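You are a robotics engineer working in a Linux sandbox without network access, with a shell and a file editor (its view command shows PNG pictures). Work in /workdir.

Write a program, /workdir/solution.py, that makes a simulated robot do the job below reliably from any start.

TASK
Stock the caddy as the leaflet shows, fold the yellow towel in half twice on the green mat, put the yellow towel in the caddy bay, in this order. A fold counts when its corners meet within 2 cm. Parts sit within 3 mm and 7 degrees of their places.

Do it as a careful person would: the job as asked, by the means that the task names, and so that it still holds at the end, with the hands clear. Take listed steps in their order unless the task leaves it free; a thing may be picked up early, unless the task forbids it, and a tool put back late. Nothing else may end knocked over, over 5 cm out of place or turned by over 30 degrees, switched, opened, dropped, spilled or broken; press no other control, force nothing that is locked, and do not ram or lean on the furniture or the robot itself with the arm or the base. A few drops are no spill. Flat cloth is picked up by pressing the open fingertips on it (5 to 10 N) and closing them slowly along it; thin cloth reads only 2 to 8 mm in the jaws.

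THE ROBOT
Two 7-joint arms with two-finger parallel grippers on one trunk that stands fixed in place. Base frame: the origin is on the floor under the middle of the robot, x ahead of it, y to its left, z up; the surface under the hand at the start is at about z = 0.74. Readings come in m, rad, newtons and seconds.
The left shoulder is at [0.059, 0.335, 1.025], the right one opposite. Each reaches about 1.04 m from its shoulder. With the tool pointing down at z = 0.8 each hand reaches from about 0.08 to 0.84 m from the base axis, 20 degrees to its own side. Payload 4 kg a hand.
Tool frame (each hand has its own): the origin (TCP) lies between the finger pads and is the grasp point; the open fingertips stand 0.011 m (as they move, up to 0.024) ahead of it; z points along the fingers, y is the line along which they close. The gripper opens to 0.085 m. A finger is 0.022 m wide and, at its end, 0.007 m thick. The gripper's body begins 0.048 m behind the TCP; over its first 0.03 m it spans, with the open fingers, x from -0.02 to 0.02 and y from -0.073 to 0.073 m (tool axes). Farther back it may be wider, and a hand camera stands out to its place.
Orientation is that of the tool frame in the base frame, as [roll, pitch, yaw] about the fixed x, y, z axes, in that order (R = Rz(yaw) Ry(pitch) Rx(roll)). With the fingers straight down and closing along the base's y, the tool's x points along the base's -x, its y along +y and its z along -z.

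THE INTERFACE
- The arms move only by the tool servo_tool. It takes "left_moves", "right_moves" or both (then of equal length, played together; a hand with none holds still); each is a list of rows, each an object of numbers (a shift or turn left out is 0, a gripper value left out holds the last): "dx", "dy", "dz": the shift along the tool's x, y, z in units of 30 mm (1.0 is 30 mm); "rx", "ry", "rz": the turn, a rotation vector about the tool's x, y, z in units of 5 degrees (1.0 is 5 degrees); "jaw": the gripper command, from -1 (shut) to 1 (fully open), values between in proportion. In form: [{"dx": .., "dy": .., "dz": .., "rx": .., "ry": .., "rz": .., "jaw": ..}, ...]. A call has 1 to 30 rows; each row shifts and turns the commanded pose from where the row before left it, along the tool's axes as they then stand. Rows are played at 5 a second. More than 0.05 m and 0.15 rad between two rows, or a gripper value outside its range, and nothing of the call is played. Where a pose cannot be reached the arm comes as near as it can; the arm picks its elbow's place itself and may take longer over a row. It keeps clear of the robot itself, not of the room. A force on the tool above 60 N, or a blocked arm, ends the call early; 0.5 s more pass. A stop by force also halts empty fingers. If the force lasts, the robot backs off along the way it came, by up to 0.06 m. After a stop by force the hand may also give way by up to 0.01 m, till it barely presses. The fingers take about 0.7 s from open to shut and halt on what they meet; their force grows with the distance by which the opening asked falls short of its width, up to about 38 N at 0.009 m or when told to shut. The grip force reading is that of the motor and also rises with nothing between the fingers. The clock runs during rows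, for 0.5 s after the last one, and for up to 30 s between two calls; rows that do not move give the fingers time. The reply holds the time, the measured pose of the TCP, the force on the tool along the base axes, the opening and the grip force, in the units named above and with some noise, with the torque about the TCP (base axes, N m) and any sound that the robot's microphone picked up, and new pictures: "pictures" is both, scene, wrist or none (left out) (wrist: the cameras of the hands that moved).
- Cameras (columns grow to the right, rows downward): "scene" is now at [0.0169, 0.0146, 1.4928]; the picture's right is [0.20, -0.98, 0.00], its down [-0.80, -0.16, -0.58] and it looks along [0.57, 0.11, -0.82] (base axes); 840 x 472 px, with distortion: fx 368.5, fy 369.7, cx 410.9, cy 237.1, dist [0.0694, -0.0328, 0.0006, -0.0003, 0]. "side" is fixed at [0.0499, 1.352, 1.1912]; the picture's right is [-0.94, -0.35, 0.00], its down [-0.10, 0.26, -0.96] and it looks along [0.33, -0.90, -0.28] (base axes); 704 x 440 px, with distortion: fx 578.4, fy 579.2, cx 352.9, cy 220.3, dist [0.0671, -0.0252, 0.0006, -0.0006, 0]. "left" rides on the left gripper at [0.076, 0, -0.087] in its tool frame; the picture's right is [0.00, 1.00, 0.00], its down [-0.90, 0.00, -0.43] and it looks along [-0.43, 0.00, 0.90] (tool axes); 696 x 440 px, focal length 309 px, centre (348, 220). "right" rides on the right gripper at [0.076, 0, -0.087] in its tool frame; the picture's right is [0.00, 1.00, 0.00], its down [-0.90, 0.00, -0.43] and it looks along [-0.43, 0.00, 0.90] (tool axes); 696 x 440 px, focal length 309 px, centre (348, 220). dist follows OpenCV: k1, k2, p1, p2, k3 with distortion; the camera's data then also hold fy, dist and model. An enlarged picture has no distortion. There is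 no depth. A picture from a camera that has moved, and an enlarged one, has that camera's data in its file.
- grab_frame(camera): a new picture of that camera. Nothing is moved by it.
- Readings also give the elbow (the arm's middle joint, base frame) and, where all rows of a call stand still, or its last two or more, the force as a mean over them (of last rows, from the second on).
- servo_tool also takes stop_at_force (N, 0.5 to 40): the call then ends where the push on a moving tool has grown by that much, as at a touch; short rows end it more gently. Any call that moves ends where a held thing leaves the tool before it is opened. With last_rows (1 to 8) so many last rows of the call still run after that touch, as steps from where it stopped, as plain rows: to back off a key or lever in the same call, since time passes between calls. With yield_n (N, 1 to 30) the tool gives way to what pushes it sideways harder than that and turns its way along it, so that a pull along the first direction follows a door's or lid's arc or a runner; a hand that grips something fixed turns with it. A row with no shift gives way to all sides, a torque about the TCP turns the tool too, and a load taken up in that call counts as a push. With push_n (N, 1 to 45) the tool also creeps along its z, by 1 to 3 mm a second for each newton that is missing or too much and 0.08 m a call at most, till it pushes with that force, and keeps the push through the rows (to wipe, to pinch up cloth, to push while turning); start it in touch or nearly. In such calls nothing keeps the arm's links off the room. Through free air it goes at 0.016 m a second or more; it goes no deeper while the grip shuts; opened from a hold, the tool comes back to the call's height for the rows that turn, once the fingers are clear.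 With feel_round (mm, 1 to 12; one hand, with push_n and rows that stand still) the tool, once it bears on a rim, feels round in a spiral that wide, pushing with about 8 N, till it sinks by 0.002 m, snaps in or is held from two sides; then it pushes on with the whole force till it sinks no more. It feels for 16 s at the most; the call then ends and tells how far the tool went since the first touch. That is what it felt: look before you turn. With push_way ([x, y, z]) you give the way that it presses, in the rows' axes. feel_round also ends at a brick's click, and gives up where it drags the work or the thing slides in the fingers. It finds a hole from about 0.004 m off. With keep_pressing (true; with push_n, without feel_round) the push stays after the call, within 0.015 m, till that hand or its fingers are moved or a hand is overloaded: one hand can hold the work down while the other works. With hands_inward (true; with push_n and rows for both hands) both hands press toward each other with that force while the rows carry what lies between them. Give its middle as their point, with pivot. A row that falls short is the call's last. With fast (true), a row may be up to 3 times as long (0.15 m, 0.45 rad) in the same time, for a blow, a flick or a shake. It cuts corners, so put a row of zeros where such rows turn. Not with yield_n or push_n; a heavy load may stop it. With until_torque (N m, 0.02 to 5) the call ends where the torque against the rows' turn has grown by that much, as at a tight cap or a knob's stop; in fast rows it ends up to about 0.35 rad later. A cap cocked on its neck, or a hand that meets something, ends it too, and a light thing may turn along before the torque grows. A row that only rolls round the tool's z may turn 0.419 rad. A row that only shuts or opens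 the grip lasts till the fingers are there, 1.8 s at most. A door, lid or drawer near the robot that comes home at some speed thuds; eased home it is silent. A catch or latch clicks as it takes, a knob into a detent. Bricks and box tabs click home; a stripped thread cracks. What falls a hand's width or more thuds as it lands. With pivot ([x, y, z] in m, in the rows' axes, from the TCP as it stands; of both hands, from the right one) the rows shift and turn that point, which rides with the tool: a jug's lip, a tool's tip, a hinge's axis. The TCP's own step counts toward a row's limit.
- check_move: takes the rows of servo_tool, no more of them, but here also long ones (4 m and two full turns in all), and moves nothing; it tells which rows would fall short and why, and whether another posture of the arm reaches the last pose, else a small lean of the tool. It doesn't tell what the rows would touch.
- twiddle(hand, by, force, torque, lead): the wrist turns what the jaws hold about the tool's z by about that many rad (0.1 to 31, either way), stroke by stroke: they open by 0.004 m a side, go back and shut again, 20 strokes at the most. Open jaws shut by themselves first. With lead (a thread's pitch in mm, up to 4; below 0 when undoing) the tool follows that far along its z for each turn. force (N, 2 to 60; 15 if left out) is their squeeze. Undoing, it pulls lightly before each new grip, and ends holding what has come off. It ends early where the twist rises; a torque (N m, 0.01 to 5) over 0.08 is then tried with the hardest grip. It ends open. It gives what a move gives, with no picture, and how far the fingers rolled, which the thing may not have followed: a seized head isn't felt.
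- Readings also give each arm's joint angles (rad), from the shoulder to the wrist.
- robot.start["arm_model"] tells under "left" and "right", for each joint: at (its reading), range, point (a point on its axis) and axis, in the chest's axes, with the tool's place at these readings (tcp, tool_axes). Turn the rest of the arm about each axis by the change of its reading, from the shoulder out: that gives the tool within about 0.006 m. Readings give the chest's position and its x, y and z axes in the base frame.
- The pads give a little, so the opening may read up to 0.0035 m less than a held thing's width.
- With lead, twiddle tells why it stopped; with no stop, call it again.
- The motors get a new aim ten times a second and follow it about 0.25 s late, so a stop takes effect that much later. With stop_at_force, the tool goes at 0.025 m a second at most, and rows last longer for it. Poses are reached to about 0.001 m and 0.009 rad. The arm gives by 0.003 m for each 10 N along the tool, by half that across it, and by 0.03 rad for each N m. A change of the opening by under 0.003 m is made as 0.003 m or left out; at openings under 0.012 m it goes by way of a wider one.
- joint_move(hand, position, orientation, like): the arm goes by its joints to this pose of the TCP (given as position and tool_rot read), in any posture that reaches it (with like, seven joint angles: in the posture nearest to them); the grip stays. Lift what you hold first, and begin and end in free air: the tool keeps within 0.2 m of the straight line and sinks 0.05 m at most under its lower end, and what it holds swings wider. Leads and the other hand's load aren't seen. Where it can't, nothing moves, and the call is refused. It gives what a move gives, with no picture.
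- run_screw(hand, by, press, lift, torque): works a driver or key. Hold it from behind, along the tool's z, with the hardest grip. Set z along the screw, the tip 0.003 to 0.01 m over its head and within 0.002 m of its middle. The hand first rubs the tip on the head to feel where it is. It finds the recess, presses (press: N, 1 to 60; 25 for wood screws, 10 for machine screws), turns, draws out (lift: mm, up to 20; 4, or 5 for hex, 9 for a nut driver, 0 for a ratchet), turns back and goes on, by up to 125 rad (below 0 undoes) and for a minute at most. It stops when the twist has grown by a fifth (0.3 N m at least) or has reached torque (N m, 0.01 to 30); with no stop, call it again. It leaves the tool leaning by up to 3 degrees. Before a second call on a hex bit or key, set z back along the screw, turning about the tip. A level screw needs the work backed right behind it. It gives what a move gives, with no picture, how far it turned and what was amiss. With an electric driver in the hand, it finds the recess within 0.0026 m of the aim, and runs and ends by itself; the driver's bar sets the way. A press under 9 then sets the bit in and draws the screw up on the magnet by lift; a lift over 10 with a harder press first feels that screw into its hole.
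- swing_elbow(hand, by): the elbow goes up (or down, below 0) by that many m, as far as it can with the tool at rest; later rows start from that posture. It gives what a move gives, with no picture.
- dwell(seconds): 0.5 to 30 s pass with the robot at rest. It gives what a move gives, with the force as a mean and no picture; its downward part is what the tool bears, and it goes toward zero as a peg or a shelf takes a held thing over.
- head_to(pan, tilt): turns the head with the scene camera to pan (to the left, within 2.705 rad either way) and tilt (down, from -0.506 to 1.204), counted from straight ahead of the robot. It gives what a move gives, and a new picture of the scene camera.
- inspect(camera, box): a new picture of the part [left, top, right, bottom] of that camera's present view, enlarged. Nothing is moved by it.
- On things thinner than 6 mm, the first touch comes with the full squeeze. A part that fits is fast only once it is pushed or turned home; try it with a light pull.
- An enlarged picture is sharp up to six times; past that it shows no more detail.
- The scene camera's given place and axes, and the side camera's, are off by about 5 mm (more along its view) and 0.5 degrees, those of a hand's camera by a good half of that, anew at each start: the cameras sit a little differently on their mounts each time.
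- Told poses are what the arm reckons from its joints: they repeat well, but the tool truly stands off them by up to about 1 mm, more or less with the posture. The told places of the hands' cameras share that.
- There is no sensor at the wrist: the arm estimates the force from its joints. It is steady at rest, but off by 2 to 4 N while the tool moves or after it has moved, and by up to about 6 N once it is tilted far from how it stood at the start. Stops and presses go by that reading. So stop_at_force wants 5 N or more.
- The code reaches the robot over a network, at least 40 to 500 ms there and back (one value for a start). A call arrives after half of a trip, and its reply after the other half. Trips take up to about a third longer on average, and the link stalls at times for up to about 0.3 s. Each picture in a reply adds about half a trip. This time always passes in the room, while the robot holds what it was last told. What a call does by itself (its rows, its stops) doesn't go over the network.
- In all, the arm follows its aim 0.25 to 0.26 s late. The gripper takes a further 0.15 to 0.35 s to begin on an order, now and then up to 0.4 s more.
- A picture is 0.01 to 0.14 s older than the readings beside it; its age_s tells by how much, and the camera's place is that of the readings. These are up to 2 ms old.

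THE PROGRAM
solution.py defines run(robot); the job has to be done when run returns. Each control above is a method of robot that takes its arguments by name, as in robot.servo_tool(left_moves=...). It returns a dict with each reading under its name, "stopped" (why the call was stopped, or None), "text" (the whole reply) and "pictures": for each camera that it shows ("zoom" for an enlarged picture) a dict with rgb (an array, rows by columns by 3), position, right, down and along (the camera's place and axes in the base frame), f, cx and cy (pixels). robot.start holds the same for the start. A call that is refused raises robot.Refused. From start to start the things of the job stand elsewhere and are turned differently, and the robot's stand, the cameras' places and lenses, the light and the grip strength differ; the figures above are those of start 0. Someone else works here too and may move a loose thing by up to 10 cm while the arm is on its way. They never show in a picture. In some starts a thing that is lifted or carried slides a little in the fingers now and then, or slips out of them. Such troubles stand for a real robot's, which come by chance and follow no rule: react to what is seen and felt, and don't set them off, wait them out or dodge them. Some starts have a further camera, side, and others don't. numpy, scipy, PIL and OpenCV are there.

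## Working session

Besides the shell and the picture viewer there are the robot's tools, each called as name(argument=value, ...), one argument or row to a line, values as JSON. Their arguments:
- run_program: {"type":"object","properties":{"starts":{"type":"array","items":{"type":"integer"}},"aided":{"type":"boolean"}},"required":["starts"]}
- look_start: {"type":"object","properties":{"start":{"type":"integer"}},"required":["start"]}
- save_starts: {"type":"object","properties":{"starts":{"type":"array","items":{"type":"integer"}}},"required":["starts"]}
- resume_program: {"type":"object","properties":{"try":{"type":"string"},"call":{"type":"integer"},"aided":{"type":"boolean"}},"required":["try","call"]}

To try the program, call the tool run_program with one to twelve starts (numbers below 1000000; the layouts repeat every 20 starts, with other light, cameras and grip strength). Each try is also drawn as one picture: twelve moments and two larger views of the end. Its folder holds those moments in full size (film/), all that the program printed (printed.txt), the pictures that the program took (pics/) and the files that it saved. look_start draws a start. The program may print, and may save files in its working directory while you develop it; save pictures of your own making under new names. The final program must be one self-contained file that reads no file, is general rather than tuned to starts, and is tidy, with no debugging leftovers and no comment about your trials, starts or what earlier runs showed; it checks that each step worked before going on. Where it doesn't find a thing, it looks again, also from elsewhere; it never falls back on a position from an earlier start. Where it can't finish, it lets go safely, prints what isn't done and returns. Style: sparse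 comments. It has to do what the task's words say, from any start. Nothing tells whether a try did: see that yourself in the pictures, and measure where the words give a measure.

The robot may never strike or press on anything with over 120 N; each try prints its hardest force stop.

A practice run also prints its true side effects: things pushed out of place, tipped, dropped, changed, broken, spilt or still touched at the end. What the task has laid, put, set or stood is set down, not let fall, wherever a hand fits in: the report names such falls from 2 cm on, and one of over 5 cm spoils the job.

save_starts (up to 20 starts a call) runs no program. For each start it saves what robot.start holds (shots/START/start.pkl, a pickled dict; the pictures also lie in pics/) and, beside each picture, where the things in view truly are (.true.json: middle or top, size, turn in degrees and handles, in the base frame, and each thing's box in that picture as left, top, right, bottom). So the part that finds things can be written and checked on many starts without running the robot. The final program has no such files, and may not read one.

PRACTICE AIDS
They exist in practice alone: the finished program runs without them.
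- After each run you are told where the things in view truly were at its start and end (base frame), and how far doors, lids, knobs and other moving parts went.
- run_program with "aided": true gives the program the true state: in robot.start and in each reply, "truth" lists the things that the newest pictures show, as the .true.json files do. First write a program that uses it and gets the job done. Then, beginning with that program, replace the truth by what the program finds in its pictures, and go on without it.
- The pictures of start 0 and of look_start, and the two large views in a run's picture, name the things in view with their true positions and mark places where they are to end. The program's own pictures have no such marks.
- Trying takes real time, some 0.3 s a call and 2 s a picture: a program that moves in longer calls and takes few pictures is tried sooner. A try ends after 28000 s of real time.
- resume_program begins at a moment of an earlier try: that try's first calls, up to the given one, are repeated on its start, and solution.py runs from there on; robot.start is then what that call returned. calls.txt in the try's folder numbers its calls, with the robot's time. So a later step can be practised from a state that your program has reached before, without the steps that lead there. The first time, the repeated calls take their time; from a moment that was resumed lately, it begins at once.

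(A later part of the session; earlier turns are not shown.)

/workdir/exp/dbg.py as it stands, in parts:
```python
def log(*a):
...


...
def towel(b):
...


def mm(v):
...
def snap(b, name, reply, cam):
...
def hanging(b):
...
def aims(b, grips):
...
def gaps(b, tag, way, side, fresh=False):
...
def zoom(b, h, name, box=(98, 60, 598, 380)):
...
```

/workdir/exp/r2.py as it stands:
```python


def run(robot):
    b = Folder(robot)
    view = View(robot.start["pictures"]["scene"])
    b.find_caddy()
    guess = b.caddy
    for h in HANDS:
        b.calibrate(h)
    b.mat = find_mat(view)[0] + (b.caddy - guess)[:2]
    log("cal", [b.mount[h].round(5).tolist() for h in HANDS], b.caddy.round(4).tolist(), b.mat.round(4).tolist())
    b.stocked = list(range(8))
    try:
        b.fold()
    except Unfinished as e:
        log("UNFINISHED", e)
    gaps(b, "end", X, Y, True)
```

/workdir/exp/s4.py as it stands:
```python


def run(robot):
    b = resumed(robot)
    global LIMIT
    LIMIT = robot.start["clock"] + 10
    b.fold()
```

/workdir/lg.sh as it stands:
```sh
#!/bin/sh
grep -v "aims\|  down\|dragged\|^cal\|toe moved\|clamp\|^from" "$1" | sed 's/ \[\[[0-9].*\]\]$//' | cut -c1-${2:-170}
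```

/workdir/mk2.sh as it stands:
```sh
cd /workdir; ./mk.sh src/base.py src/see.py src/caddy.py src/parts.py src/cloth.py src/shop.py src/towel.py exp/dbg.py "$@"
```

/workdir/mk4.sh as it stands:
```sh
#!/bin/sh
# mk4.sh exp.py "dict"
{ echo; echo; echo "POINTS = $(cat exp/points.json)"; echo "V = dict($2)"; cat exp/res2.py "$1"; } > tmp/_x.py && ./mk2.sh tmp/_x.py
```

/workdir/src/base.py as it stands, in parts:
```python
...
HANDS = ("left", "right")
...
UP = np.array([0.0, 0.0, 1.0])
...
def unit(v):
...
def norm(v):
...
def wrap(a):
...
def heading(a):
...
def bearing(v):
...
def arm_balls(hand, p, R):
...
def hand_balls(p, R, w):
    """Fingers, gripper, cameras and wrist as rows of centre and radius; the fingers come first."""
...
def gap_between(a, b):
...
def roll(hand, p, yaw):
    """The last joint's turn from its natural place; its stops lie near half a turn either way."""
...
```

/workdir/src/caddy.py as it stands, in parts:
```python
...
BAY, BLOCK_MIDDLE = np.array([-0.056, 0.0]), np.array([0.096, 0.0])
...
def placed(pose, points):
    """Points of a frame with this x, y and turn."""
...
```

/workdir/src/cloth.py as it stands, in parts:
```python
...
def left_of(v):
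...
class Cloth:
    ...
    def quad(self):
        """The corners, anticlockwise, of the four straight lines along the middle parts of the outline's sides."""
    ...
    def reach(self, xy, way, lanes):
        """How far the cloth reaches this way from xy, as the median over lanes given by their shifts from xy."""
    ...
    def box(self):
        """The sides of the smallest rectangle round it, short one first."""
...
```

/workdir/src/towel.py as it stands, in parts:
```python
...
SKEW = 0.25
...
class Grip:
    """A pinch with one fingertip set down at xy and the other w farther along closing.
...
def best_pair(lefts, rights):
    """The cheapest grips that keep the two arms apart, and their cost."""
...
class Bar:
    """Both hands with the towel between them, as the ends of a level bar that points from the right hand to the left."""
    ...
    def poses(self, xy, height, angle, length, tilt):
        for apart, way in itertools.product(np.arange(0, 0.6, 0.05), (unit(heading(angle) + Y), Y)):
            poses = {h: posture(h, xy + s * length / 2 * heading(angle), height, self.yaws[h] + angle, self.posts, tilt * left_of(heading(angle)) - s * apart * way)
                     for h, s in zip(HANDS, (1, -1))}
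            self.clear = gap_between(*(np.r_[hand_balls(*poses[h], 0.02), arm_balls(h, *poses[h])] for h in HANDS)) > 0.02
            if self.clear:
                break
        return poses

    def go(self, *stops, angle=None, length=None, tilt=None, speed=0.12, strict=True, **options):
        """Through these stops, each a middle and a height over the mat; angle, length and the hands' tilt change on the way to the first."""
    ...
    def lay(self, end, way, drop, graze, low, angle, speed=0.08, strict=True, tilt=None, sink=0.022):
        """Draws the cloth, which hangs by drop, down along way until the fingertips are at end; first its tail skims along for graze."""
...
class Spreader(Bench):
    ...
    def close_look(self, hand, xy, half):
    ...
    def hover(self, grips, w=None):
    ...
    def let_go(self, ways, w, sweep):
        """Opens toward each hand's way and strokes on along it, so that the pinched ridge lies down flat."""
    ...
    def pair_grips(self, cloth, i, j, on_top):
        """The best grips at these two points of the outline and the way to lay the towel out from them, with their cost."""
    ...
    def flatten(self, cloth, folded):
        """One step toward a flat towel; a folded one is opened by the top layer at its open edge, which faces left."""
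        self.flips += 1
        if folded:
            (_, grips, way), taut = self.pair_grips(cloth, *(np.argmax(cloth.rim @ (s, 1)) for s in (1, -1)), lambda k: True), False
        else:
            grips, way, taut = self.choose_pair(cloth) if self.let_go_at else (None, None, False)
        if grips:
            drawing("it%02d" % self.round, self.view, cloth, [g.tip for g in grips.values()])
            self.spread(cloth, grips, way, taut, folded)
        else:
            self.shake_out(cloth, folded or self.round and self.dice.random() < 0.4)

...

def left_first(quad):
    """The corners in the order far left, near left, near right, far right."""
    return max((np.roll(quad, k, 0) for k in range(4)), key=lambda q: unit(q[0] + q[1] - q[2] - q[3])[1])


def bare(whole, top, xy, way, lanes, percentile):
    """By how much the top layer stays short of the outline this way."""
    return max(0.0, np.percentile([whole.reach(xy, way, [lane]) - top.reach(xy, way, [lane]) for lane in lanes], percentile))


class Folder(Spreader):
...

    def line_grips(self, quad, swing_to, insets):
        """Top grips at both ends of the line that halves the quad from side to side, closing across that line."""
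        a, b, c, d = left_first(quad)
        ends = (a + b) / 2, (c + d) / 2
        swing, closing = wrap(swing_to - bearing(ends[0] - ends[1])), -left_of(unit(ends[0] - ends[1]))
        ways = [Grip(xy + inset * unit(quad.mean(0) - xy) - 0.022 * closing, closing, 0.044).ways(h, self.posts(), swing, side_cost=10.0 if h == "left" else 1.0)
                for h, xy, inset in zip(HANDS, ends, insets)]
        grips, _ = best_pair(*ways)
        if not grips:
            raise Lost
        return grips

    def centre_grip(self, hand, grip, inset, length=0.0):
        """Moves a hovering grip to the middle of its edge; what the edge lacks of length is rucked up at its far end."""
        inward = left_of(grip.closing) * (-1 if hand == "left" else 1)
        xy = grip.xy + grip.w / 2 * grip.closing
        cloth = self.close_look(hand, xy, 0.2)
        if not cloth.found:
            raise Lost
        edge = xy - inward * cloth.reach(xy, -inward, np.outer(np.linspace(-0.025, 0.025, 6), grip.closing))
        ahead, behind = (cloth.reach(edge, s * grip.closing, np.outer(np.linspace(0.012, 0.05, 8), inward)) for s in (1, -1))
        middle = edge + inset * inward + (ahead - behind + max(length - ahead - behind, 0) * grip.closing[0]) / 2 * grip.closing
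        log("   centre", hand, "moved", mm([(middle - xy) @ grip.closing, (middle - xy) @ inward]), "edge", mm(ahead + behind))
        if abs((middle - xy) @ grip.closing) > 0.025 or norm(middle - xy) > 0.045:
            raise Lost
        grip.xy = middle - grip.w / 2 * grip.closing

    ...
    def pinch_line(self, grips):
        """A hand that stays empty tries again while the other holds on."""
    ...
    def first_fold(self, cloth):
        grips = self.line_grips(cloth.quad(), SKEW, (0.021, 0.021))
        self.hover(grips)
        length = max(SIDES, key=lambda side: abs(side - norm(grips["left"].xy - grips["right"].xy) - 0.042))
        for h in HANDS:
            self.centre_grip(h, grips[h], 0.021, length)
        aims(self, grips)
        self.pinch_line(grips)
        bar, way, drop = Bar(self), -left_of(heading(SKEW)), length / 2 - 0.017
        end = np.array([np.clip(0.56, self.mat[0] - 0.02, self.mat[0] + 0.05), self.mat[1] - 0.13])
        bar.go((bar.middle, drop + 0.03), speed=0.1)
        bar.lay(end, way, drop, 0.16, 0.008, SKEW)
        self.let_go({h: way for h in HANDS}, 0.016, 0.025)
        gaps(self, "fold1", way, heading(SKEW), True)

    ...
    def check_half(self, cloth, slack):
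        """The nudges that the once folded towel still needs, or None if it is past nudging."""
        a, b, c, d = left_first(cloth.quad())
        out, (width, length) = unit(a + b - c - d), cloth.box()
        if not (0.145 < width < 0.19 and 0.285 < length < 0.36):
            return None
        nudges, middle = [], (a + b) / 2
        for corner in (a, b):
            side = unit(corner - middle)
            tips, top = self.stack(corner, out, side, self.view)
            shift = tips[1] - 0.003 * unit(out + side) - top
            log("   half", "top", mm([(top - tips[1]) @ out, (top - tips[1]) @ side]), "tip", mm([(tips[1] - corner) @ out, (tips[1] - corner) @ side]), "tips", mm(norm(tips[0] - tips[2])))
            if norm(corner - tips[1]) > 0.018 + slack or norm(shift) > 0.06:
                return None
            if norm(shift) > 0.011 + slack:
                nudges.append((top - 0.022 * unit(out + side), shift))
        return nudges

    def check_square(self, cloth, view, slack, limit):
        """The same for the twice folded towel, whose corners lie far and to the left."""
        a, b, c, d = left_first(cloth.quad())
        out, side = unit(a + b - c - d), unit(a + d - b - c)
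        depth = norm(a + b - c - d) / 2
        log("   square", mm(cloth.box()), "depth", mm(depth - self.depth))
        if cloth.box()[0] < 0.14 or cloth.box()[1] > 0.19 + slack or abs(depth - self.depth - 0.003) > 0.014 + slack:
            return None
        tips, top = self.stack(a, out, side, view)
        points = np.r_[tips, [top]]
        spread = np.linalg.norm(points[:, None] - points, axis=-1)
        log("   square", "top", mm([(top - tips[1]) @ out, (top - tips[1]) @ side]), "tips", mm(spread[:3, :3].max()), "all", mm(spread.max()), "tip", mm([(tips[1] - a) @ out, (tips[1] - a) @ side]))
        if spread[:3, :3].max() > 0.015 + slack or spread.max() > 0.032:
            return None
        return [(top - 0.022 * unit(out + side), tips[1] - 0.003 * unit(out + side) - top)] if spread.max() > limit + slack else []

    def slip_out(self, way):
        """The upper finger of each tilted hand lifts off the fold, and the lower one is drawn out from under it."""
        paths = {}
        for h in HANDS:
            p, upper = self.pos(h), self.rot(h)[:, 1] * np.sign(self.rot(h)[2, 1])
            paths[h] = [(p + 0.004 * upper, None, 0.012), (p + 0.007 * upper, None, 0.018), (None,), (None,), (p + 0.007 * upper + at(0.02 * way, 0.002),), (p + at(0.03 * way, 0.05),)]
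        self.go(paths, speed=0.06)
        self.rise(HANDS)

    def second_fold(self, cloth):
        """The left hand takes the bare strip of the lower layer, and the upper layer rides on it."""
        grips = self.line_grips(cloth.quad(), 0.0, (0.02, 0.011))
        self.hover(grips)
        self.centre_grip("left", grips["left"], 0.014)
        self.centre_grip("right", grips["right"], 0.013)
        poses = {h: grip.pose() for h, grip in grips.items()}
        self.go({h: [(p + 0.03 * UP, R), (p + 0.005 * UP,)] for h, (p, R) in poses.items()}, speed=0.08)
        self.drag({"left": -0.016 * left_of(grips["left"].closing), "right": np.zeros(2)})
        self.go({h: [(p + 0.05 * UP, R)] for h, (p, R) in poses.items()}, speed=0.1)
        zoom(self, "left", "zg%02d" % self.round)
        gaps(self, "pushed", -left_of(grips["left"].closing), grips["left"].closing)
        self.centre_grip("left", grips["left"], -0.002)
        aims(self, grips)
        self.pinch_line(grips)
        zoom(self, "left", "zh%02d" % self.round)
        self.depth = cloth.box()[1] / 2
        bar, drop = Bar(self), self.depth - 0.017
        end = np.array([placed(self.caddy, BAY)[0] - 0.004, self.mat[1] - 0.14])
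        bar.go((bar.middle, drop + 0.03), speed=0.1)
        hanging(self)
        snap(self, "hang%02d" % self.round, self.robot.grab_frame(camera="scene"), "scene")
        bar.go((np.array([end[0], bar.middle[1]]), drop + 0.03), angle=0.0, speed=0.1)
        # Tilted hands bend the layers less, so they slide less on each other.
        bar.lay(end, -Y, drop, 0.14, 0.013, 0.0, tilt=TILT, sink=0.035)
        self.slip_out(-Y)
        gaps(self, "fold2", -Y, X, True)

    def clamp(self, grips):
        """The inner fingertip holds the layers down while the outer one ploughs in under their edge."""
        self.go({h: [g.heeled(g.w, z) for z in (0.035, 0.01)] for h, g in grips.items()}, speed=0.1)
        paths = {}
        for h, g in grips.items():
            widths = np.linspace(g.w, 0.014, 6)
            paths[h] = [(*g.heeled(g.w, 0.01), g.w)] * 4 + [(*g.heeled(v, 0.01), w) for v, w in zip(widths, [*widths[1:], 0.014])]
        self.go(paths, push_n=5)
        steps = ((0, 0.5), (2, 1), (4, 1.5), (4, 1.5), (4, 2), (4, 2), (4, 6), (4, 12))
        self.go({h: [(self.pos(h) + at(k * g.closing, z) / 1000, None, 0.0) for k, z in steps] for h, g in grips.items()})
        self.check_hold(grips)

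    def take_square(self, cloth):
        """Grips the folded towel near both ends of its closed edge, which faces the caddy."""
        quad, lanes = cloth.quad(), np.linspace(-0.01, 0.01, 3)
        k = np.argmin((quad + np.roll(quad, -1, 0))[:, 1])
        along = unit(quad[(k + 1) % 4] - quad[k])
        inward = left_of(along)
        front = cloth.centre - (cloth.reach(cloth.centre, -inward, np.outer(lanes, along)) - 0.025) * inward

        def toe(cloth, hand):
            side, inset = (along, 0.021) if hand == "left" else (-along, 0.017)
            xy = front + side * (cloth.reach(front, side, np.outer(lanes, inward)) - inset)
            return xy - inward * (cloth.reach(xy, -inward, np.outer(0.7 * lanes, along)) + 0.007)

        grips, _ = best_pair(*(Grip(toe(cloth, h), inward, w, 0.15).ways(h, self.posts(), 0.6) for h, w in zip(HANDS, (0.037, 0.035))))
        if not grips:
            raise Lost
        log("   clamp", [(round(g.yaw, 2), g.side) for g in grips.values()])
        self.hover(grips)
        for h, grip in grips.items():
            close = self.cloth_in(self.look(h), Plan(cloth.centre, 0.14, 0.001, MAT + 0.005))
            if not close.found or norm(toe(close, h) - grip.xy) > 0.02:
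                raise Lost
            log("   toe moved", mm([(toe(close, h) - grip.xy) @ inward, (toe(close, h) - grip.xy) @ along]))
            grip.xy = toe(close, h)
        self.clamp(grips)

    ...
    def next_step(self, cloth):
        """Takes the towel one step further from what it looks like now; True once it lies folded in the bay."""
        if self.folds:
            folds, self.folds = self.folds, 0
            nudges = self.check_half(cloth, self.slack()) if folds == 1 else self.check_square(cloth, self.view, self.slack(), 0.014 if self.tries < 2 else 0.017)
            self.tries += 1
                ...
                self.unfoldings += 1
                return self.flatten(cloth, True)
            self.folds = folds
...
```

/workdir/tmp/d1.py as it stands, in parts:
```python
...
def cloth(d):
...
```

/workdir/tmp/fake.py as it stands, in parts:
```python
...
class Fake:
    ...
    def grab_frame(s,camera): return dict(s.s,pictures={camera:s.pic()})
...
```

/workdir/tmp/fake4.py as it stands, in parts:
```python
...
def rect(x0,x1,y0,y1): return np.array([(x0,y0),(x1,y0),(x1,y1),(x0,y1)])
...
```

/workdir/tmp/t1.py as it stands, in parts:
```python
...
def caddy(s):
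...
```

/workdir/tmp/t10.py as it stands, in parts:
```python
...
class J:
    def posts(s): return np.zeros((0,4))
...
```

View /workdir/tmp/m.png

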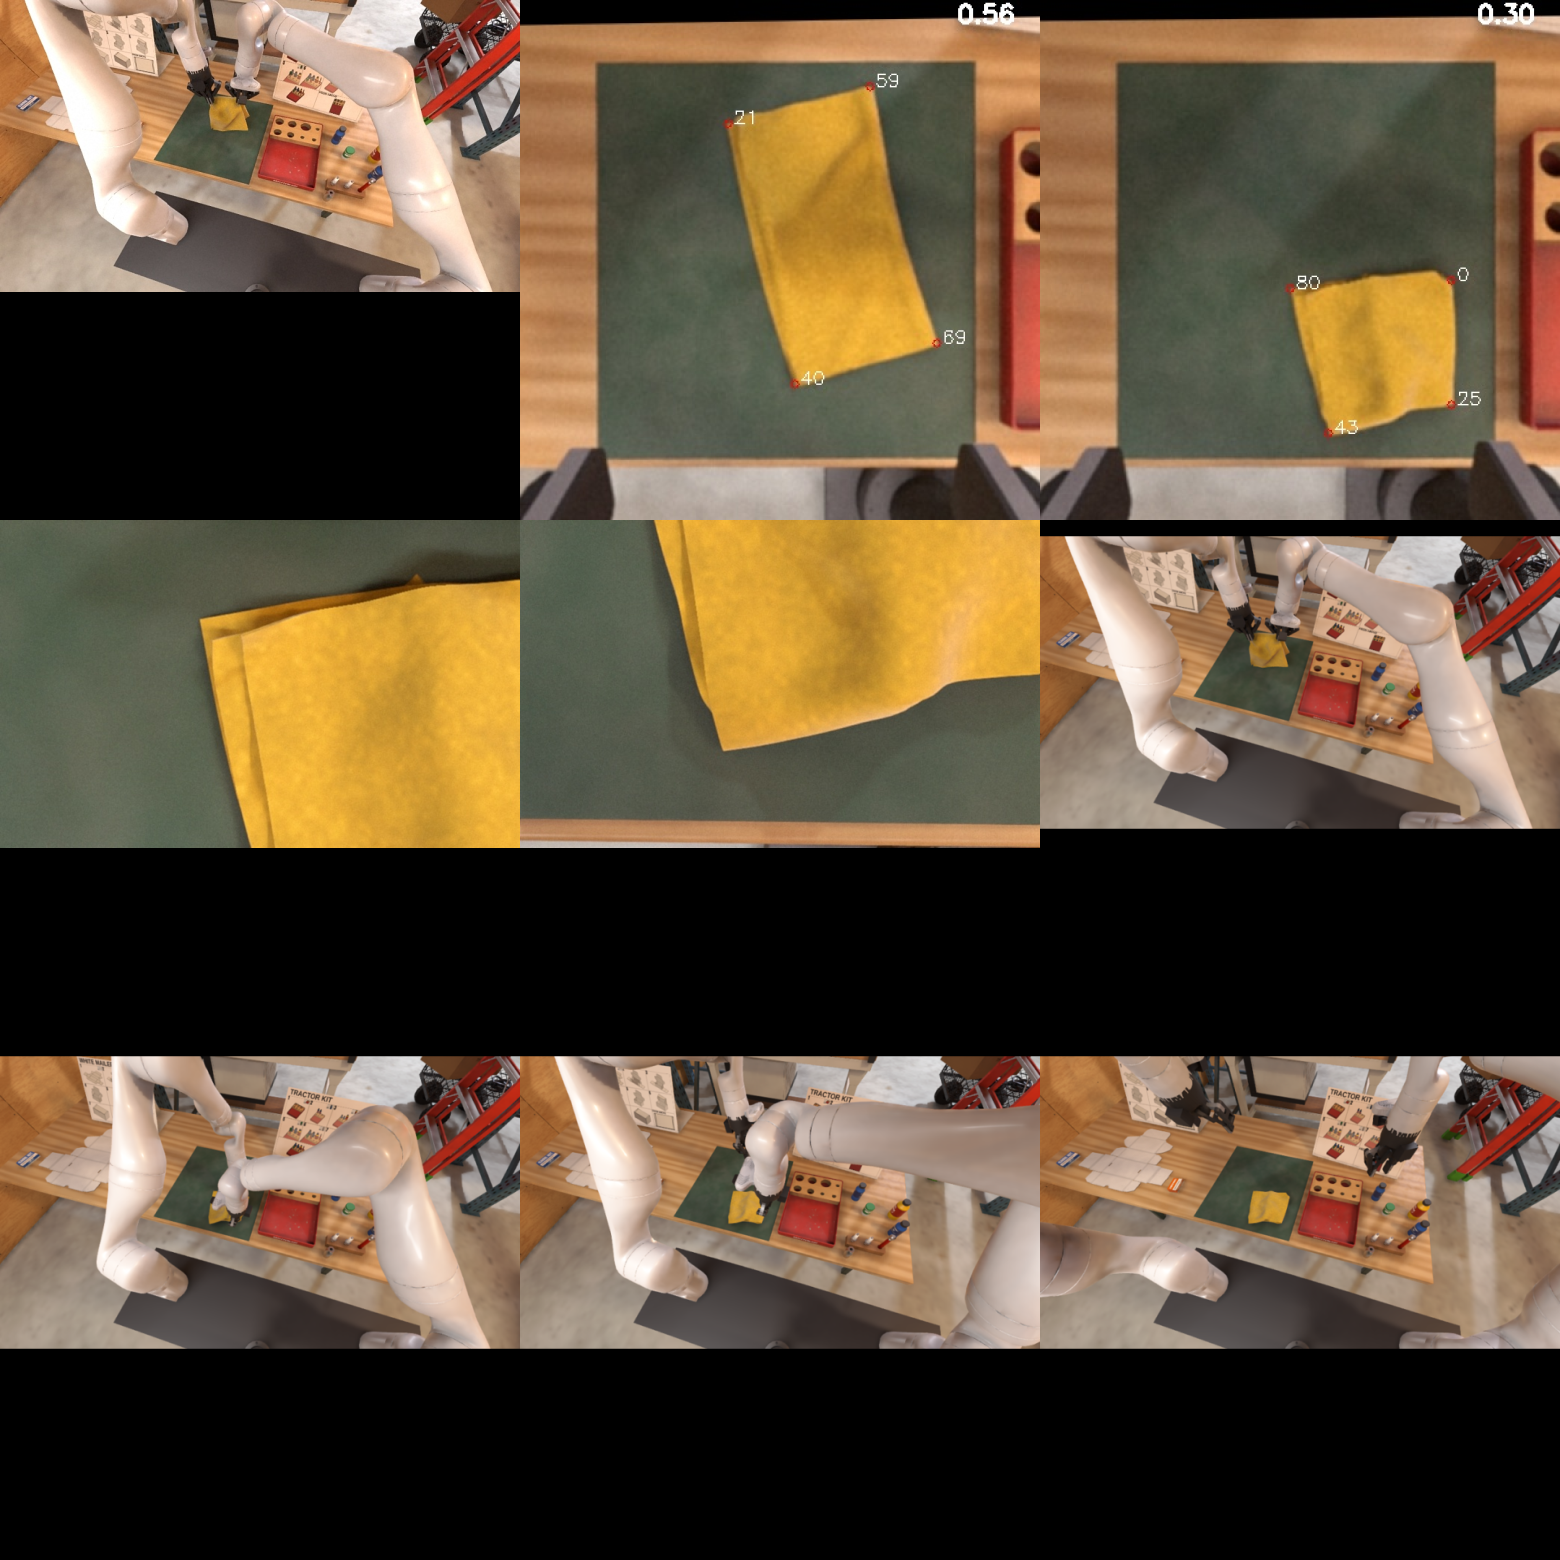

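```bash
cd /workdir; cp src/towel.py towel_v078.py.bak; python3 - <<'E'
s=open('src/towel.py').read()
def rep(a,b,n=1):
    global s
    assert s.count(a)>=1,a
    s=s.replace(a,b)
def between(a,b,new):
    global s
    i,j=s.index(a),s.index(b,s.index(a))
    s=s[:i]+new+s[j:]
between('def left_first(quad):','def bare(','''def facing(quad, way):
    """The corners anticlockwise, beginning with the two on the side that faces this way."""
    return max((np.roll(quad, k, 0) for k in range(4)), key=lambda q: unit(q[0] + q[1] - q[2] - q[3]) @ way)


''')
between('    def line_grips(','    def centre_grip(','''    def line_grips(self, quad):
        """Top grips at both ends of the line that halves the quad from side to side, closing across that line."""
        a, b, c, d = facing(quad, Y)
        ends = (a + b) / 2, (c + d) / 2
        swing, closing = wrap(SKEW - bearing(ends[0] - ends[1])), -left_of(unit(ends[0] - ends[1]))
        ways = [Grip(xy + 0.021 * unit(quad.mean(0) - xy) - 0.022 * closing, closing, 0.044).ways(h, self.posts(), swing, side_cost=10.0 if h == "left" else 1.0)
                for h, xy in zip(HANDS, ends)]
        grips, _ = best_pair(*ways)
        if not grips:
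            raise Lost
        return grips

''')
rep("self.line_grips(cloth.quad(), SKEW, (0.021, 0.021))","self.line_grips(cloth.quad())")
rep("bar, way, drop = Bar(self), -left_of(heading(SKEW)), length / 2 - 0.017","bar, way, drop = Bar(self), left_of(heading(SKEW)), length / 2 - 0.017")
rep("end = np.array([np.clip(0.56, self.mat[0] - 0.02, self.mat[0] + 0.05), self.mat[1] - 0.13])","end = np.array([np.clip(0.52, self.mat[0] - 0.04, self.mat[0] + 0.01), self.mat[1] + 0.08])")
rep("bar.lay(end, way, drop, 0.16, 0.008, SKEW)","bar.lay(end, way, drop, 0.15, 0.008, SKEW, sink=0.035)")
rep('''        a, b, c, d = left_first(cloth.quad())
        out, (width, length)''','''        a, b, c, d = facing(cloth.quad(), -Y)
        out, (width, length)''')
rep('''whose corners lie far and to the left."""
        a, b, c, d = left_first(cloth.quad())''','''whose corners lie far and to the right."""
        a, b, c, d = facing(cloth.quad(), X)''')
between('    def slip_out(','    def clamp(','''    def second_fold(self, cloth):
        """A pinch from above would take one layer alone at the open edge, so the right hand ploughs in there from the side."""
        a, b, c, d = facing(cloth.quad(), Y)
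        across = unit(a + b - c - d)
        back, swing = -left_of(across), wrap(np.pi / 2 - bearing(across))
        lanes = np.outer(np.linspace(-0.008, 0.008, 3), back)

        def toe(cloth, xy, inward):
            return xy - inward * (cloth.reach(xy, -inward, lanes) + 0.007)

        right = Grip(toe(cloth, (c + d) / 2 + V["shift"] * back, across), across, V["w"], 0.1)
        left = Grip((a + b) / 2 - 0.013 * across - 0.022 * back, back, 0.044)
        if V["both"]:
            left = Grip(toe(cloth, (a + b) / 2 + V["shift"] * back, -across), -across, 0.033, 0.1)
        grips, _ = best_pair(left.ways("left", self.posts(), swing), right.ways("right", self.posts(), swing))
        if not grips:
            raise Lost
        log("   plough", [(round(g.yaw, 2), g.side) for g in grips.values()])
        self.hover(grips)
        for h, g in grips.items():
            if g.tilt:
                close = self.close_look(h, g.xy, 0.08)
                log("   toe moved", mm((toe(close, g.xy, g.closing) - g.xy) @ g.closing))
                if not close.found or norm(toe(close, g.xy, g.closing) - g.xy) > 0.015:
                    raise Lost
                g.xy = toe(close, g.xy, g.closing)
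            else:
                self.centre_grip(h, g, 0.013)
        aims(self, grips)
        self.clamp({h: g for h, g in grips.items() if g.tilt}, 4)
        if not V["both"]:
            self.pinch_line({"left": grips["left"]})
        zoom(self, "right", "zh%02d" % self.round)
        self.depth = cloth.box()[1] / 2
        bar, drop = Bar(self), self.depth - 0.017
        end, angle = np.array([placed(self.caddy, BAY)[0] - 0.06, self.mat[1] - 0.05]), bar.angle + swing
        bar.go((bar.middle, drop + 0.03), speed=0.1)
        hanging(self)
        snap(self, "hang%02d" % self.round, self.robot.grab_frame(camera="scene"), "scene")
        bar.lay(end, -X, drop, V["graze"], 0.011, angle, sink=V["sink"])
        gaps(self, "laid", X, Y, True)
        self.let_go({"left": np.zeros(2) if V["both"] else -X, "right": np.zeros(2)}, 0.02, V["sweep"])
        gaps(self, "fold2", X, Y, True)

''')
rep("def clamp(self, grips):","def clamp(self, grips, lift=12):")
rep("(4, 2), (4, 2), (4, 6), (4, 12))","(4, 2), (4, 2), (4, lift / 2), (4, lift))")
rep('''Grips the folded towel near both ends of its closed edge, which faces the caddy.''','''Grips the folded towel near both ends of the edge that faces the caddy, and so holds its four corners together.''')
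rep('''        """One step toward a flat towel; a folded one is opened by the top layer at its open edge, which faces left."""
        self.flips += 1
        if folded:
            (_, grips, way), taut = self.pair_grips(cloth, *(np.argmax(cloth.rim @ (s, 1)) for s in (1, -1)), lambda k: True), False''',
'''        """One step toward a flat towel; a folded one is opened by the top layer at its open edge, which faces right or, after two folds, away."""
        self.flips += 1
        if folded:
            ends = (np.argmax(cloth.rim @ way) for way in ((1, -1), (-1, -1) if folded == 1 else (1, 1)))
            (_, grips, way), taut = self.pair_grips(cloth, *ends, lambda k: True), False''')
rep("return self.flatten(cloth, True)","return self.flatten(cloth, folds)")
open('src/towel.py','w').write(s)
E
grep -n "left_first\|TILT\|tilt" src/towel.py | head -40; cat tmp/fake4.py
```

```text
7:TILT = 0.9
22:    def __init__(self, xy, closing, w, tilt=0.0):
23:        self.xy, self.closing, self.w, self.tilt = xy, closing, w, tilt
26:        R = down(self.yaw, self.tilt * self.closing + self.side * heading(self.yaw))
28:        return at(self.xy, MAT + 0.0065 * self.tilt + 0.011 * abs(np.sin(self.side))) + self.w / 2 * across - tip(self.w) * R[:, 2], R
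63:    if grip.tilt:
94:        self.job, self.posts, self.tilt = job, job.posts(), 0.0
102:    def poses(self, xy, height, angle, length, tilt):
104:            poses = {h: posture(h, xy + s * length / 2 * heading(angle), height, self.yaws[h] + angle, self.posts, tilt * left_of(heading(angle)) - s * apart * way)
111:    def go(self, *stops, angle=None, length=None, tilt=None, speed=0.12, strict=True, **options):
112:        """Through these stops, each a middle and a height over the mat; angle, length and the hands' tilt change on the way to the first."""
114:        now = np.r_[self.middle, self.job.fingertips("left")[2] - MAT, self.angle, self.length, self.tilt]
115:        angle, length, self.tilt = self.angle + (0 if angle is None else wrap(angle - self.angle)), length or self.length, tilt or self.tilt
118:            goal = np.r_[xy, height, angle, length, self.tilt]
129:    def lay(self, end, way, drop, graze, low, angle, speed=0.08, strict=True, tilt=None, sink=0.022):
133:            self.poses(start, drop + 0.006, angle, self.length, tilt or 0.0)
136:        self.go((start, drop + 0.03), angle=angle, tilt=tilt, speed=speed + 0.02, strict=strict)
203:            slide = bool(grip.tilt) * np.sign(poses[h][1][:2, 1] @ grip.closing) * (widths[0] - widths[1]) / 2 / 0.03
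205:        self.play(rows, push_n=6 if any(grip.tilt for grip in grips.values()) else 7)
535:            if g.tilt:
544:        self.clamp({h: g for h, g in grips.items() if g.tilt}, 4)
import sys,os,time; sys.path.insert(0,'/workdir/tmp')
from fake import *
import solution as S
os.makedirs('/workdir/tmp/f',exist_ok=True); os.chdir('/workdir/tmp/f')
if os.path.exists('log.txt'): os.remove('log.txt')
def pic(b,hand,poly,box=(0,0,696,440)):
    k=696/(box[2]-box[0])
    R=b.rot(hand); p=b.pos(hand)
    j=dict(position=p+R@[.076,0,-.087],right=R@[0,1,0],down=R@[-.9,0,-.43],along=R@[-.43,0,.9],f=309*k,cx=(348-box[0])*k,cy=(220-box[1])*k,rgb=np.zeros((440,696,3),np.uint8))
    j['rgb'][:]=(70,80,65); v=S.View(j)
    cv2.fillPoly(v.rgb,[np.round(v.project([S.at(q,.744) for q in poly])).astype(np.int32)],(200,150,50)); v.rgb+=np.random.randint(0,6,v.rgb.shape,dtype=np.uint8); return j
def rect(x0,x1,y0,y1): return np.array([(x0,y0),(x1,y0),(x1,y1),(x0,y1)])
for k in map(int,sys.argv[1:]):
    r=Fake(k,[]); b=S.Folder(r); c=np.array(S.thing(b,'tractor caddy')['centre']); b.caddy=np.r_[c[:2],0]; m=b.mat=c[:2]+[.025,.345]
    b.stocked=list(range(8))
    half=S.placed(np.r_[np.clip(.56,m[0]-.02,m[0]+.04),m[1]-.12,S.SKEW],rect(-.15,.15,-.017,.153))
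    quarter=rect(-.085,.085,-.157,0)+(c[0]-.056,m[1])
    flat=rect(-.15,.15,-.163,.163)+m
    ear=np.array([(-.15,-.163),(.12,-.163),(.15,-.133),(.15,.163),(-.15,.163)])+m
    seq=[rect(-.07,.07,-.1,.1)+m,np.array([(-.15,-.15),(.15,-.15),(.15,.15)])+m,ear,ear,flat,half,half,rect(-.1,.1,-.157,0.05)+(c[0]-.056,m[1]),flat,half,quarter,rect(-.085,.085,-.08,.08)+(c[0]-.056,c[1])]
    good=[0,0,0,0,0,0,0,1,0,0,1,1]
    st=dict(i=-1)
    old=b.survey_towel
    def survey():
        st['i']+=1; return old()
    b.survey_towel=survey
    r.grab_frame=lambda camera: dict(r.s,pictures={camera:pic(b,camera if camera!='scene' else 'left',seq[st['i']])})
    r.inspect=lambda camera,box: dict(r.s,pictures={'zoom':pic(b,camera,seq[st['i']],box)})
    S.LIMIT=9999
    S.bare=lambda w,t,xy,way,lanes,pc: (0.004 if st['i']==5 else 0.01) if pc==40 else 0.0
    ob=b.look_in_bay
    def bay():
        st['i']+=1; return ob()
    b.look_in_bay=bay
    os_=r.servo_tool
    def servo(**kw):
        if 'stop_at_force' in kw: kw={h:v[:1] for h,v in kw.items() if 'moves' in h}; kw={h:[dict(x,**{a:x[a]*.1 for a in('dx','dy','dz','rx','ry','rz')}) for x in v] for h,v in kw.items()}
        n=max(len(v) for h,v in kw.items() if 'moves' in h)
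        for i in range(n):
            out=os_(**{h:v[i:i+1] for h,v in kw.items() if 'moves' in h}); r.s['clock']=min(r.s['clock'],500); b.state.update(out)
            B={h:S.hand_balls(b.pos(h),b.rot(h),b.width(h)) for h in S.HANDS}
            g=min(S.gap_to_posts(B[h][4:],b.posts()) for h in B); gb=S.gap_between(*[np.r_[B[h],S.arm_balls(h,b.pos(h),b.rot(h))] for h in B])
            rr=max(abs(S.roll(h,b.pos(h),S.yaw_lean(b.rot(h))[0])) for h in B)
            if g<.004 or gb<.005 or rr>2.8: print('   ',st['i'],'gap',round(g,3),round(gb,3),'roll',round(rr,2),S.mm(b.pos('left')),S.mm(b.pos('right')))
        if b.jaw['left']<-.99 or True: r.s['left_gripper_width']=max(r.s['left_gripper_width'],.0035); out['left_gripper_width']=r.s['left_gripper_width']
        return out
    r.servo_tool=servo; t=time.time(); print(k,m)
    b.fold(); print('  done',st['i'],'%.0fs'%(time.time()-t))
```

```bash
cd /workdir; python3 - <<'E'
s=open('tmp/fake4.py').read()
s=s.replace("half=S.placed(np.r_[np.clip(.56,m[0]-.02,m[0]+.04),m[1]-.12,S.SKEW],rect(-.15,.15,-.017,.153))","half=S.placed(np.r_[np.clip(.52,m[0]-.04,m[0]+.01),m[1]+.08,S.SKEW],rect(-.15,.15,-.153,.017))")
s=s.replace("quarter=rect(-.085,.085,-.157,0)+(c[0]-.056,m[1])","quarter=rect(-.08,.08,-.14,0.025)+(c[0]-.056,m[1])")
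s=s.replace("flat,half,half,rect(","flat,half,rect(")
s=s.replace("    S.bare=lambda w,t,xy,way,lanes,pc: (0.004 if st['i']==5 else 0.01) if pc==40 else 0.0\n","    S.bare=lambda *a:0.0\n    S.V=dict(shift=.009,w=.04,both=int(os.environ.get('BOTH',0)),graze=.15,sink=.04,sweep=.02)\n")
open('tmp/fake4.py','w').write(s)
E
./mk2.sh exp/r2.py; for k in 10 7 2 0 5 1; do (timeout 500 python3 tmp/fake4.py $k 2>&1 | tail -12 > tmp/fk$k.txt) & done; wait; cat tmp/fk{10,7,2,0,5,1}.txt; grep -E "plough|LOST|clamp" tmp/f/log.txt; nproc
```

```text
    7 gap 0.259 -0.004 roll 0.97 [588, 445, 823] [312, 363, 823]
    7 gap 0.264 -0.004 roll 0.97 [588, 453, 852] [312, 356, 852]
    7 gap 0.271 -0.001 roll 0.97 [588, 460, 880] [312, 348, 880]
  unreachable 1042 left [0.296 0.3   0.778] [-0.07 -0.05]
  unreachable 1043 left [0.296 0.3   0.778] [-0.07 -0.05]
  unreachable 1044 left [0.296 0.3   0.778] [-0.07 -0.05]
  unreachable 1045 left [0.286 0.3   0.778] [-0.11 -0.04]
  unreachable 1133 right [ 0.302 -0.123  0.783] [0.14 0.14]
  unreachable 1134 right [ 0.302 -0.128  0.783] [0.14 0.14]
  unreachable 1135 right [ 0.302 -0.128  0.783] [0.14 0.14]
  unreachable 1136 right [ 0.302 -0.128  0.783] [0.14 0.14]
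  done 10 14s
7 [0.5   0.335]
  done 10 17s
Traceback (most recent call last):
  File "/workdir/tmp/fake4.py", line 5, in <module>
    if os.path.exists('log.txt'): os.remove('log.txt')
                                  ~~~~~~~~~^^^^^^^^^^^
FileNotFoundError: [Errno 2] No such file or directory: 'log.txt'
0 [0.6   0.335]
  done 10 15s
5 [0.5   0.135]
    4 gap 0.276 0.003 roll 0.82 [638, 289, 824] [362, 219, 824]
    4 gap 0.283 0.001 roll 0.82 [638, 297, 852] [362, 212, 852]
    4 gap 0.292 0.001 roll 0.81 [638, 304, 880] [362, 204, 880]
    7 gap 0.276 0.003 roll 0.82 [638, 289, 824] [362, 219, 824]
    7 gap 0.283 0.001 roll 0.81 [638, 297, 852] [362, 212, 852]
    7 gap 0.292 0.001 roll 0.81 [638, 304, 880] [362, 204, 880]
  unreachable 1143 right [ 0.353 -0.278  0.783] [0.11 0.11]
  unreachable 1144 right [ 0.353 -0.278  0.783] [0.11 0.11]
  unreachable 1145 right [ 0.353 -0.278  0.783] [0.11 0.11]
  done 10 16s
Traceback (most recent call last):
  File "/workdir/tmp/fake4.py", line 5, in <module>
    if os.path.exists('log.txt'): os.remove('log.txt')
                                  ~~~~~~~~~^^^^^^^^^^^
FileNotFoundError: [Errno 2] No such file or directory: 'log.txt'
   plough [(-1.32, 0.0), (3.39, 0.0)]
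   plough [(-1.32, 0.0), (3.39, -0.45)]
   plough [(-1.32, 0.0), (3.39, 0.0)]
   plough [(-1.33, 0.0), (3.39, -0.3)]
   plough [(-1.32, 0.0), (3.39, 0.0)]
   plough [(-1.32, 0.0), (3.39, -0.45)]
   clamp [(3.13, 0.0), (3.13, -0.3)]
   gaps clamped [((2, 1), [-29, 58, 31]), ((0, 3), [33, 69, 0])]
   clamp [(3.14, 0.0), (3.14, -0.3)]
   gaps clamped [((0, 3), [51, 74, 0]), ((1, 2), [6, -14, 9])]
   plough [(-1.32, 0.0), (3.39, 0.0)]
   plough [(-1.33, 0.0), (3.39, -0.3)]
   clamp [(3.14, 0.15), (3.14, -0.15)]
   gaps clamped [((0, 3), [8, 115, 0]), ((2, 1), [-32, 16, 9])]
   clamp [(3.14, 0.15), (3.14, -0.15)]
   gaps clamped [((0, 3), [22, 129, 1]), ((1, 2), [-16, 2, 11])]
2
```

```bash
cd /workdir; python3 - <<'E'
s=open('src/towel.py').read()
a='''            self.clear = gap_between(*(np.r_[hand_balls(*poses[h], 0.02), arm_balls(h, *poses[h])] for h in HANDS)) > 0.02
'''
b='''            self.clear = all(gap_between(*(np.r_[hand_balls(p + z * UP, R, 0.02), arm_balls(h, p + z * UP, R)] for h, (p, R) in poses.items())) > gap
                             for z, gap in ((0, 0.02), (0.05, 0.01)))
'''
assert a in s
s=s.replace(a,b)
s=s.replace("np.array([placed(self.caddy, BAY)[0] - 0.06, self.mat[1] - 0.05])","np.array([max(placed(self.caddy, BAY)[0] - 0.06, 0.33), self.mat[1] - 0.05])")
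open('src/towel.py','w').write(s)
E
sed -i 's/if os.path.exists(.log.txt.): os.remove(.log.txt.)//' tmp/fake4.py; ./mk2.sh exp/r2.py; timeout 500 python3 tmp/fake4.py 10 5 2>&1 | tail -22; ./mk4.sh exp/s4.py 'shift=.009,w=.04,both=0,graze=.15,sink=.04,sweep=.02'
```

```text
    7 gap 0.271 -0.001 roll 0.97 [588, 460, 880] [312, 348, 880]
  unreachable 1045 left [0.321 0.3   0.777] [ 0.   -0.05]
  unreachable 1046 left [0.316 0.3   0.777] [ 0.   -0.05]
  unreachable 1047 left [0.316 0.3   0.777] [ 0.   -0.05]
  unreachable 1048 left [0.316 0.3   0.777] [ 0.   -0.05]
  unreachable 1136 right [ 0.302 -0.123  0.783] [0.14 0.14]
  unreachable 1137 right [ 0.302 -0.128  0.783] [0.14 0.14]
  unreachable 1138 right [ 0.302 -0.128  0.783] [0.14 0.14]
  unreachable 1139 right [ 0.302 -0.128  0.783] [0.14 0.14]
  done 10 7s
5 [0.5   0.135]
    4 gap 0.276 0.003 roll 0.82 [638, 289, 824] [362, 219, 824]
    4 gap 0.283 0.001 roll 0.82 [638, 297, 852] [362, 212, 852]
    4 gap 0.292 0.001 roll 0.81 [638, 304, 880] [362, 204, 880]
    7 gap 0.276 0.003 roll 0.83 [638, 290, 824] [362, 219, 824]
    7 gap 0.283 0.001 roll 0.82 [638, 297, 852] [362, 211, 852]
    7 gap 0.292 0.001 roll 0.81 [638, 305, 880] [362, 204, 880]
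  unreachable 1143 right [ 0.353 -0.273  0.783] [0.11 0.11]
  unreachable 1144 right [ 0.353 -0.278  0.783] [0.11 0.11]
  unreachable 1145 right [ 0.353 -0.278  0.783] [0.11 0.11]
  unreachable 1146 right [ 0.353 -0.278  0.783] [0.11 0.11]
  done 10 7s
```

resume_program(
  try="065_start7",
  call=74,
  aided=true,
)

```text
start 7: the program ran to its end; ended at 294 s after 60 calls; force stops 0; side effects: none; picture: runs/079_start7/film.png
truly, at the start (base frame, m): mix oil bottle middle [0.442, -0.335, 0.789], turned -63.0 degrees; mix oil bottle middle [0.577, -0.186, 0.789], turned -117.0 degrees; fuel stabilizer bottle middle [0.526, -0.339, 0.796], turned -91.0 degrees; grease jar middle [0.51, -0.231, 0.769], turned -170.0 degrees; plug socket middle [0.308, -0.17, 0.771], turned 0.0 degrees; long spark plug middle [0.36, -0.182, 0.787], turned 0.0 degrees; long spark plug middle [0.36, -0.23, 0.787], turned 0.0 degrees; tire gauge middle [0.36, -0.278, 0.808], turned 0.0 degrees; yellow towel middle [0.529, 0.277, 0.76], its own corners [[0.533, 0.291, 0.743], [0.453, 0.226, 0.746], [0.455, 0.21, 0.757], [0.662, 0.313, 0.744]], 28% lying open; green mat top [0.5, 0.335, 0.742], turned -90.0 degrees; caddy bay top [0.419, -0.01, 0.744], turned -90.0 degrees; tractor caddy middle [0.475, -0.01, 0.757], turned -90.0 degrees; leaflet middle [0.828, -0.079, 0.873], turned -98.0 degrees
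truly, at the end (base frame, m): mix oil bottle middle [0.442, -0.335, 0.789], turned -63.0 degrees; mix oil bottle middle [0.577, -0.186, 0.789], turned -117.0 degrees; fuel stabilizer bottle middle [0.526, -0.339, 0.796], turned -91.0 degrees; grease jar middle [0.51, -0.231, 0.769], turned -170.0 degrees; plug socket middle [0.308, -0.17, 0.771], turned 0.0 degrees; long spark plug middle [0.36, -0.182, 0.787], turned 0.0 degrees; long spark plug middle [0.36, -0.23, 0.787], turned 0.0 degrees; tire gauge middle [0.36, -0.278, 0.808], turned 0.0 degrees; yellow towel middle [0.379, 0.375, 0.753], its own corners [[0.384, 0.198, 0.749], [0.538, 0.37, 0.762], [0.381, 0.425, 0.761], [0.388, 0.454, 0.77]], 37% lying open; green mat top [0.5, 0.335, 0.742], turned -90.0 degrees; caddy bay top [0.419, -0.01, 0.744], turned -90.0 degrees; tractor caddy middle [0.475, -0.01, 0.757], turned -90.0 degrees; leaflet middle [0.828, -0.079, 0.873], turned -98.0 degrees
```

```bash
cd /workdir && ./lg.sh runs/079_start7/log.txt 220 | head -120; ls runs/079_start7
```

```text
=== 0 161.2 folds 0 area 1.01 box [296, 338] short [1, 6, 2, 8] stray 12 0.96
  *  1.01 [296, 338] stray 12 nr2 r12 z13 s2 | fr1 r10 z1 s8 | fl0 r5 z1 s1 | nl3 r3 z3 s6
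   centre left moved [-1, 0] edge 324
   centre right moved [-12, 1] edge 330
   pinched line [0.0028, 0.0023]
   gaps fold1 [((3, 0), [-3, -2, 1]), ((2, 1), [-3, 0, 1])]
=== 1 202.2 folds 1 area 0.53 box [173, 304] short [0, 1, 10, 6] stray 8 0.5
   gaps now [((3, 0), [-3, -1, 1]), ((2, 1), [-3, 1, 1])]
   half top [-1, -1] tip [-9, -3] tips 2
   half top [-1, -1] tip [-5, -3] tips 4
   plough [(-1.35, 0.0), (3.36, -0.3)]
   centre left moved [-3, 8] edge 293
   pinched [0.0023]
   pinched line [0.0021]
   hanging
   gaps laid [((3, 2), [-45, -31, 10]), ((0, 1), [6, 15, 1])]
   gaps fold2 [((3, 2), [-45, -23, 4]), ((0, 1), [7, 10, 0])]
=== 2 249.9 folds 2 area 0.36 box [186, 258] short [44, 19, 1, 14] stray 32 0.34
   gaps now [((3, 2), [-23, -45, 4]), ((0, 1), [10, 7, 0])]
   square [186, 258] depth 4
   pinched [0.0044, 0.0028]
      > 272.5 stopped in row 3 (right hand): the force on the tool changed by as much as was asked
   taut 273
=== 3 294.0 folds 0 area 0.41 box [251, 256] short [12, 1, 8, 17] stray 34 0.37
calls.txt
film
film.png
hang01.jpg
it00.jpg
it01.jpg
it02.jpg
it03.jpg
log.txt
ly01_01.jpg
ly01_02.jpg
ly02_03.jpg
ly02_04.jpg
pics
printed.txt
solution.py
zh01.jpg
```

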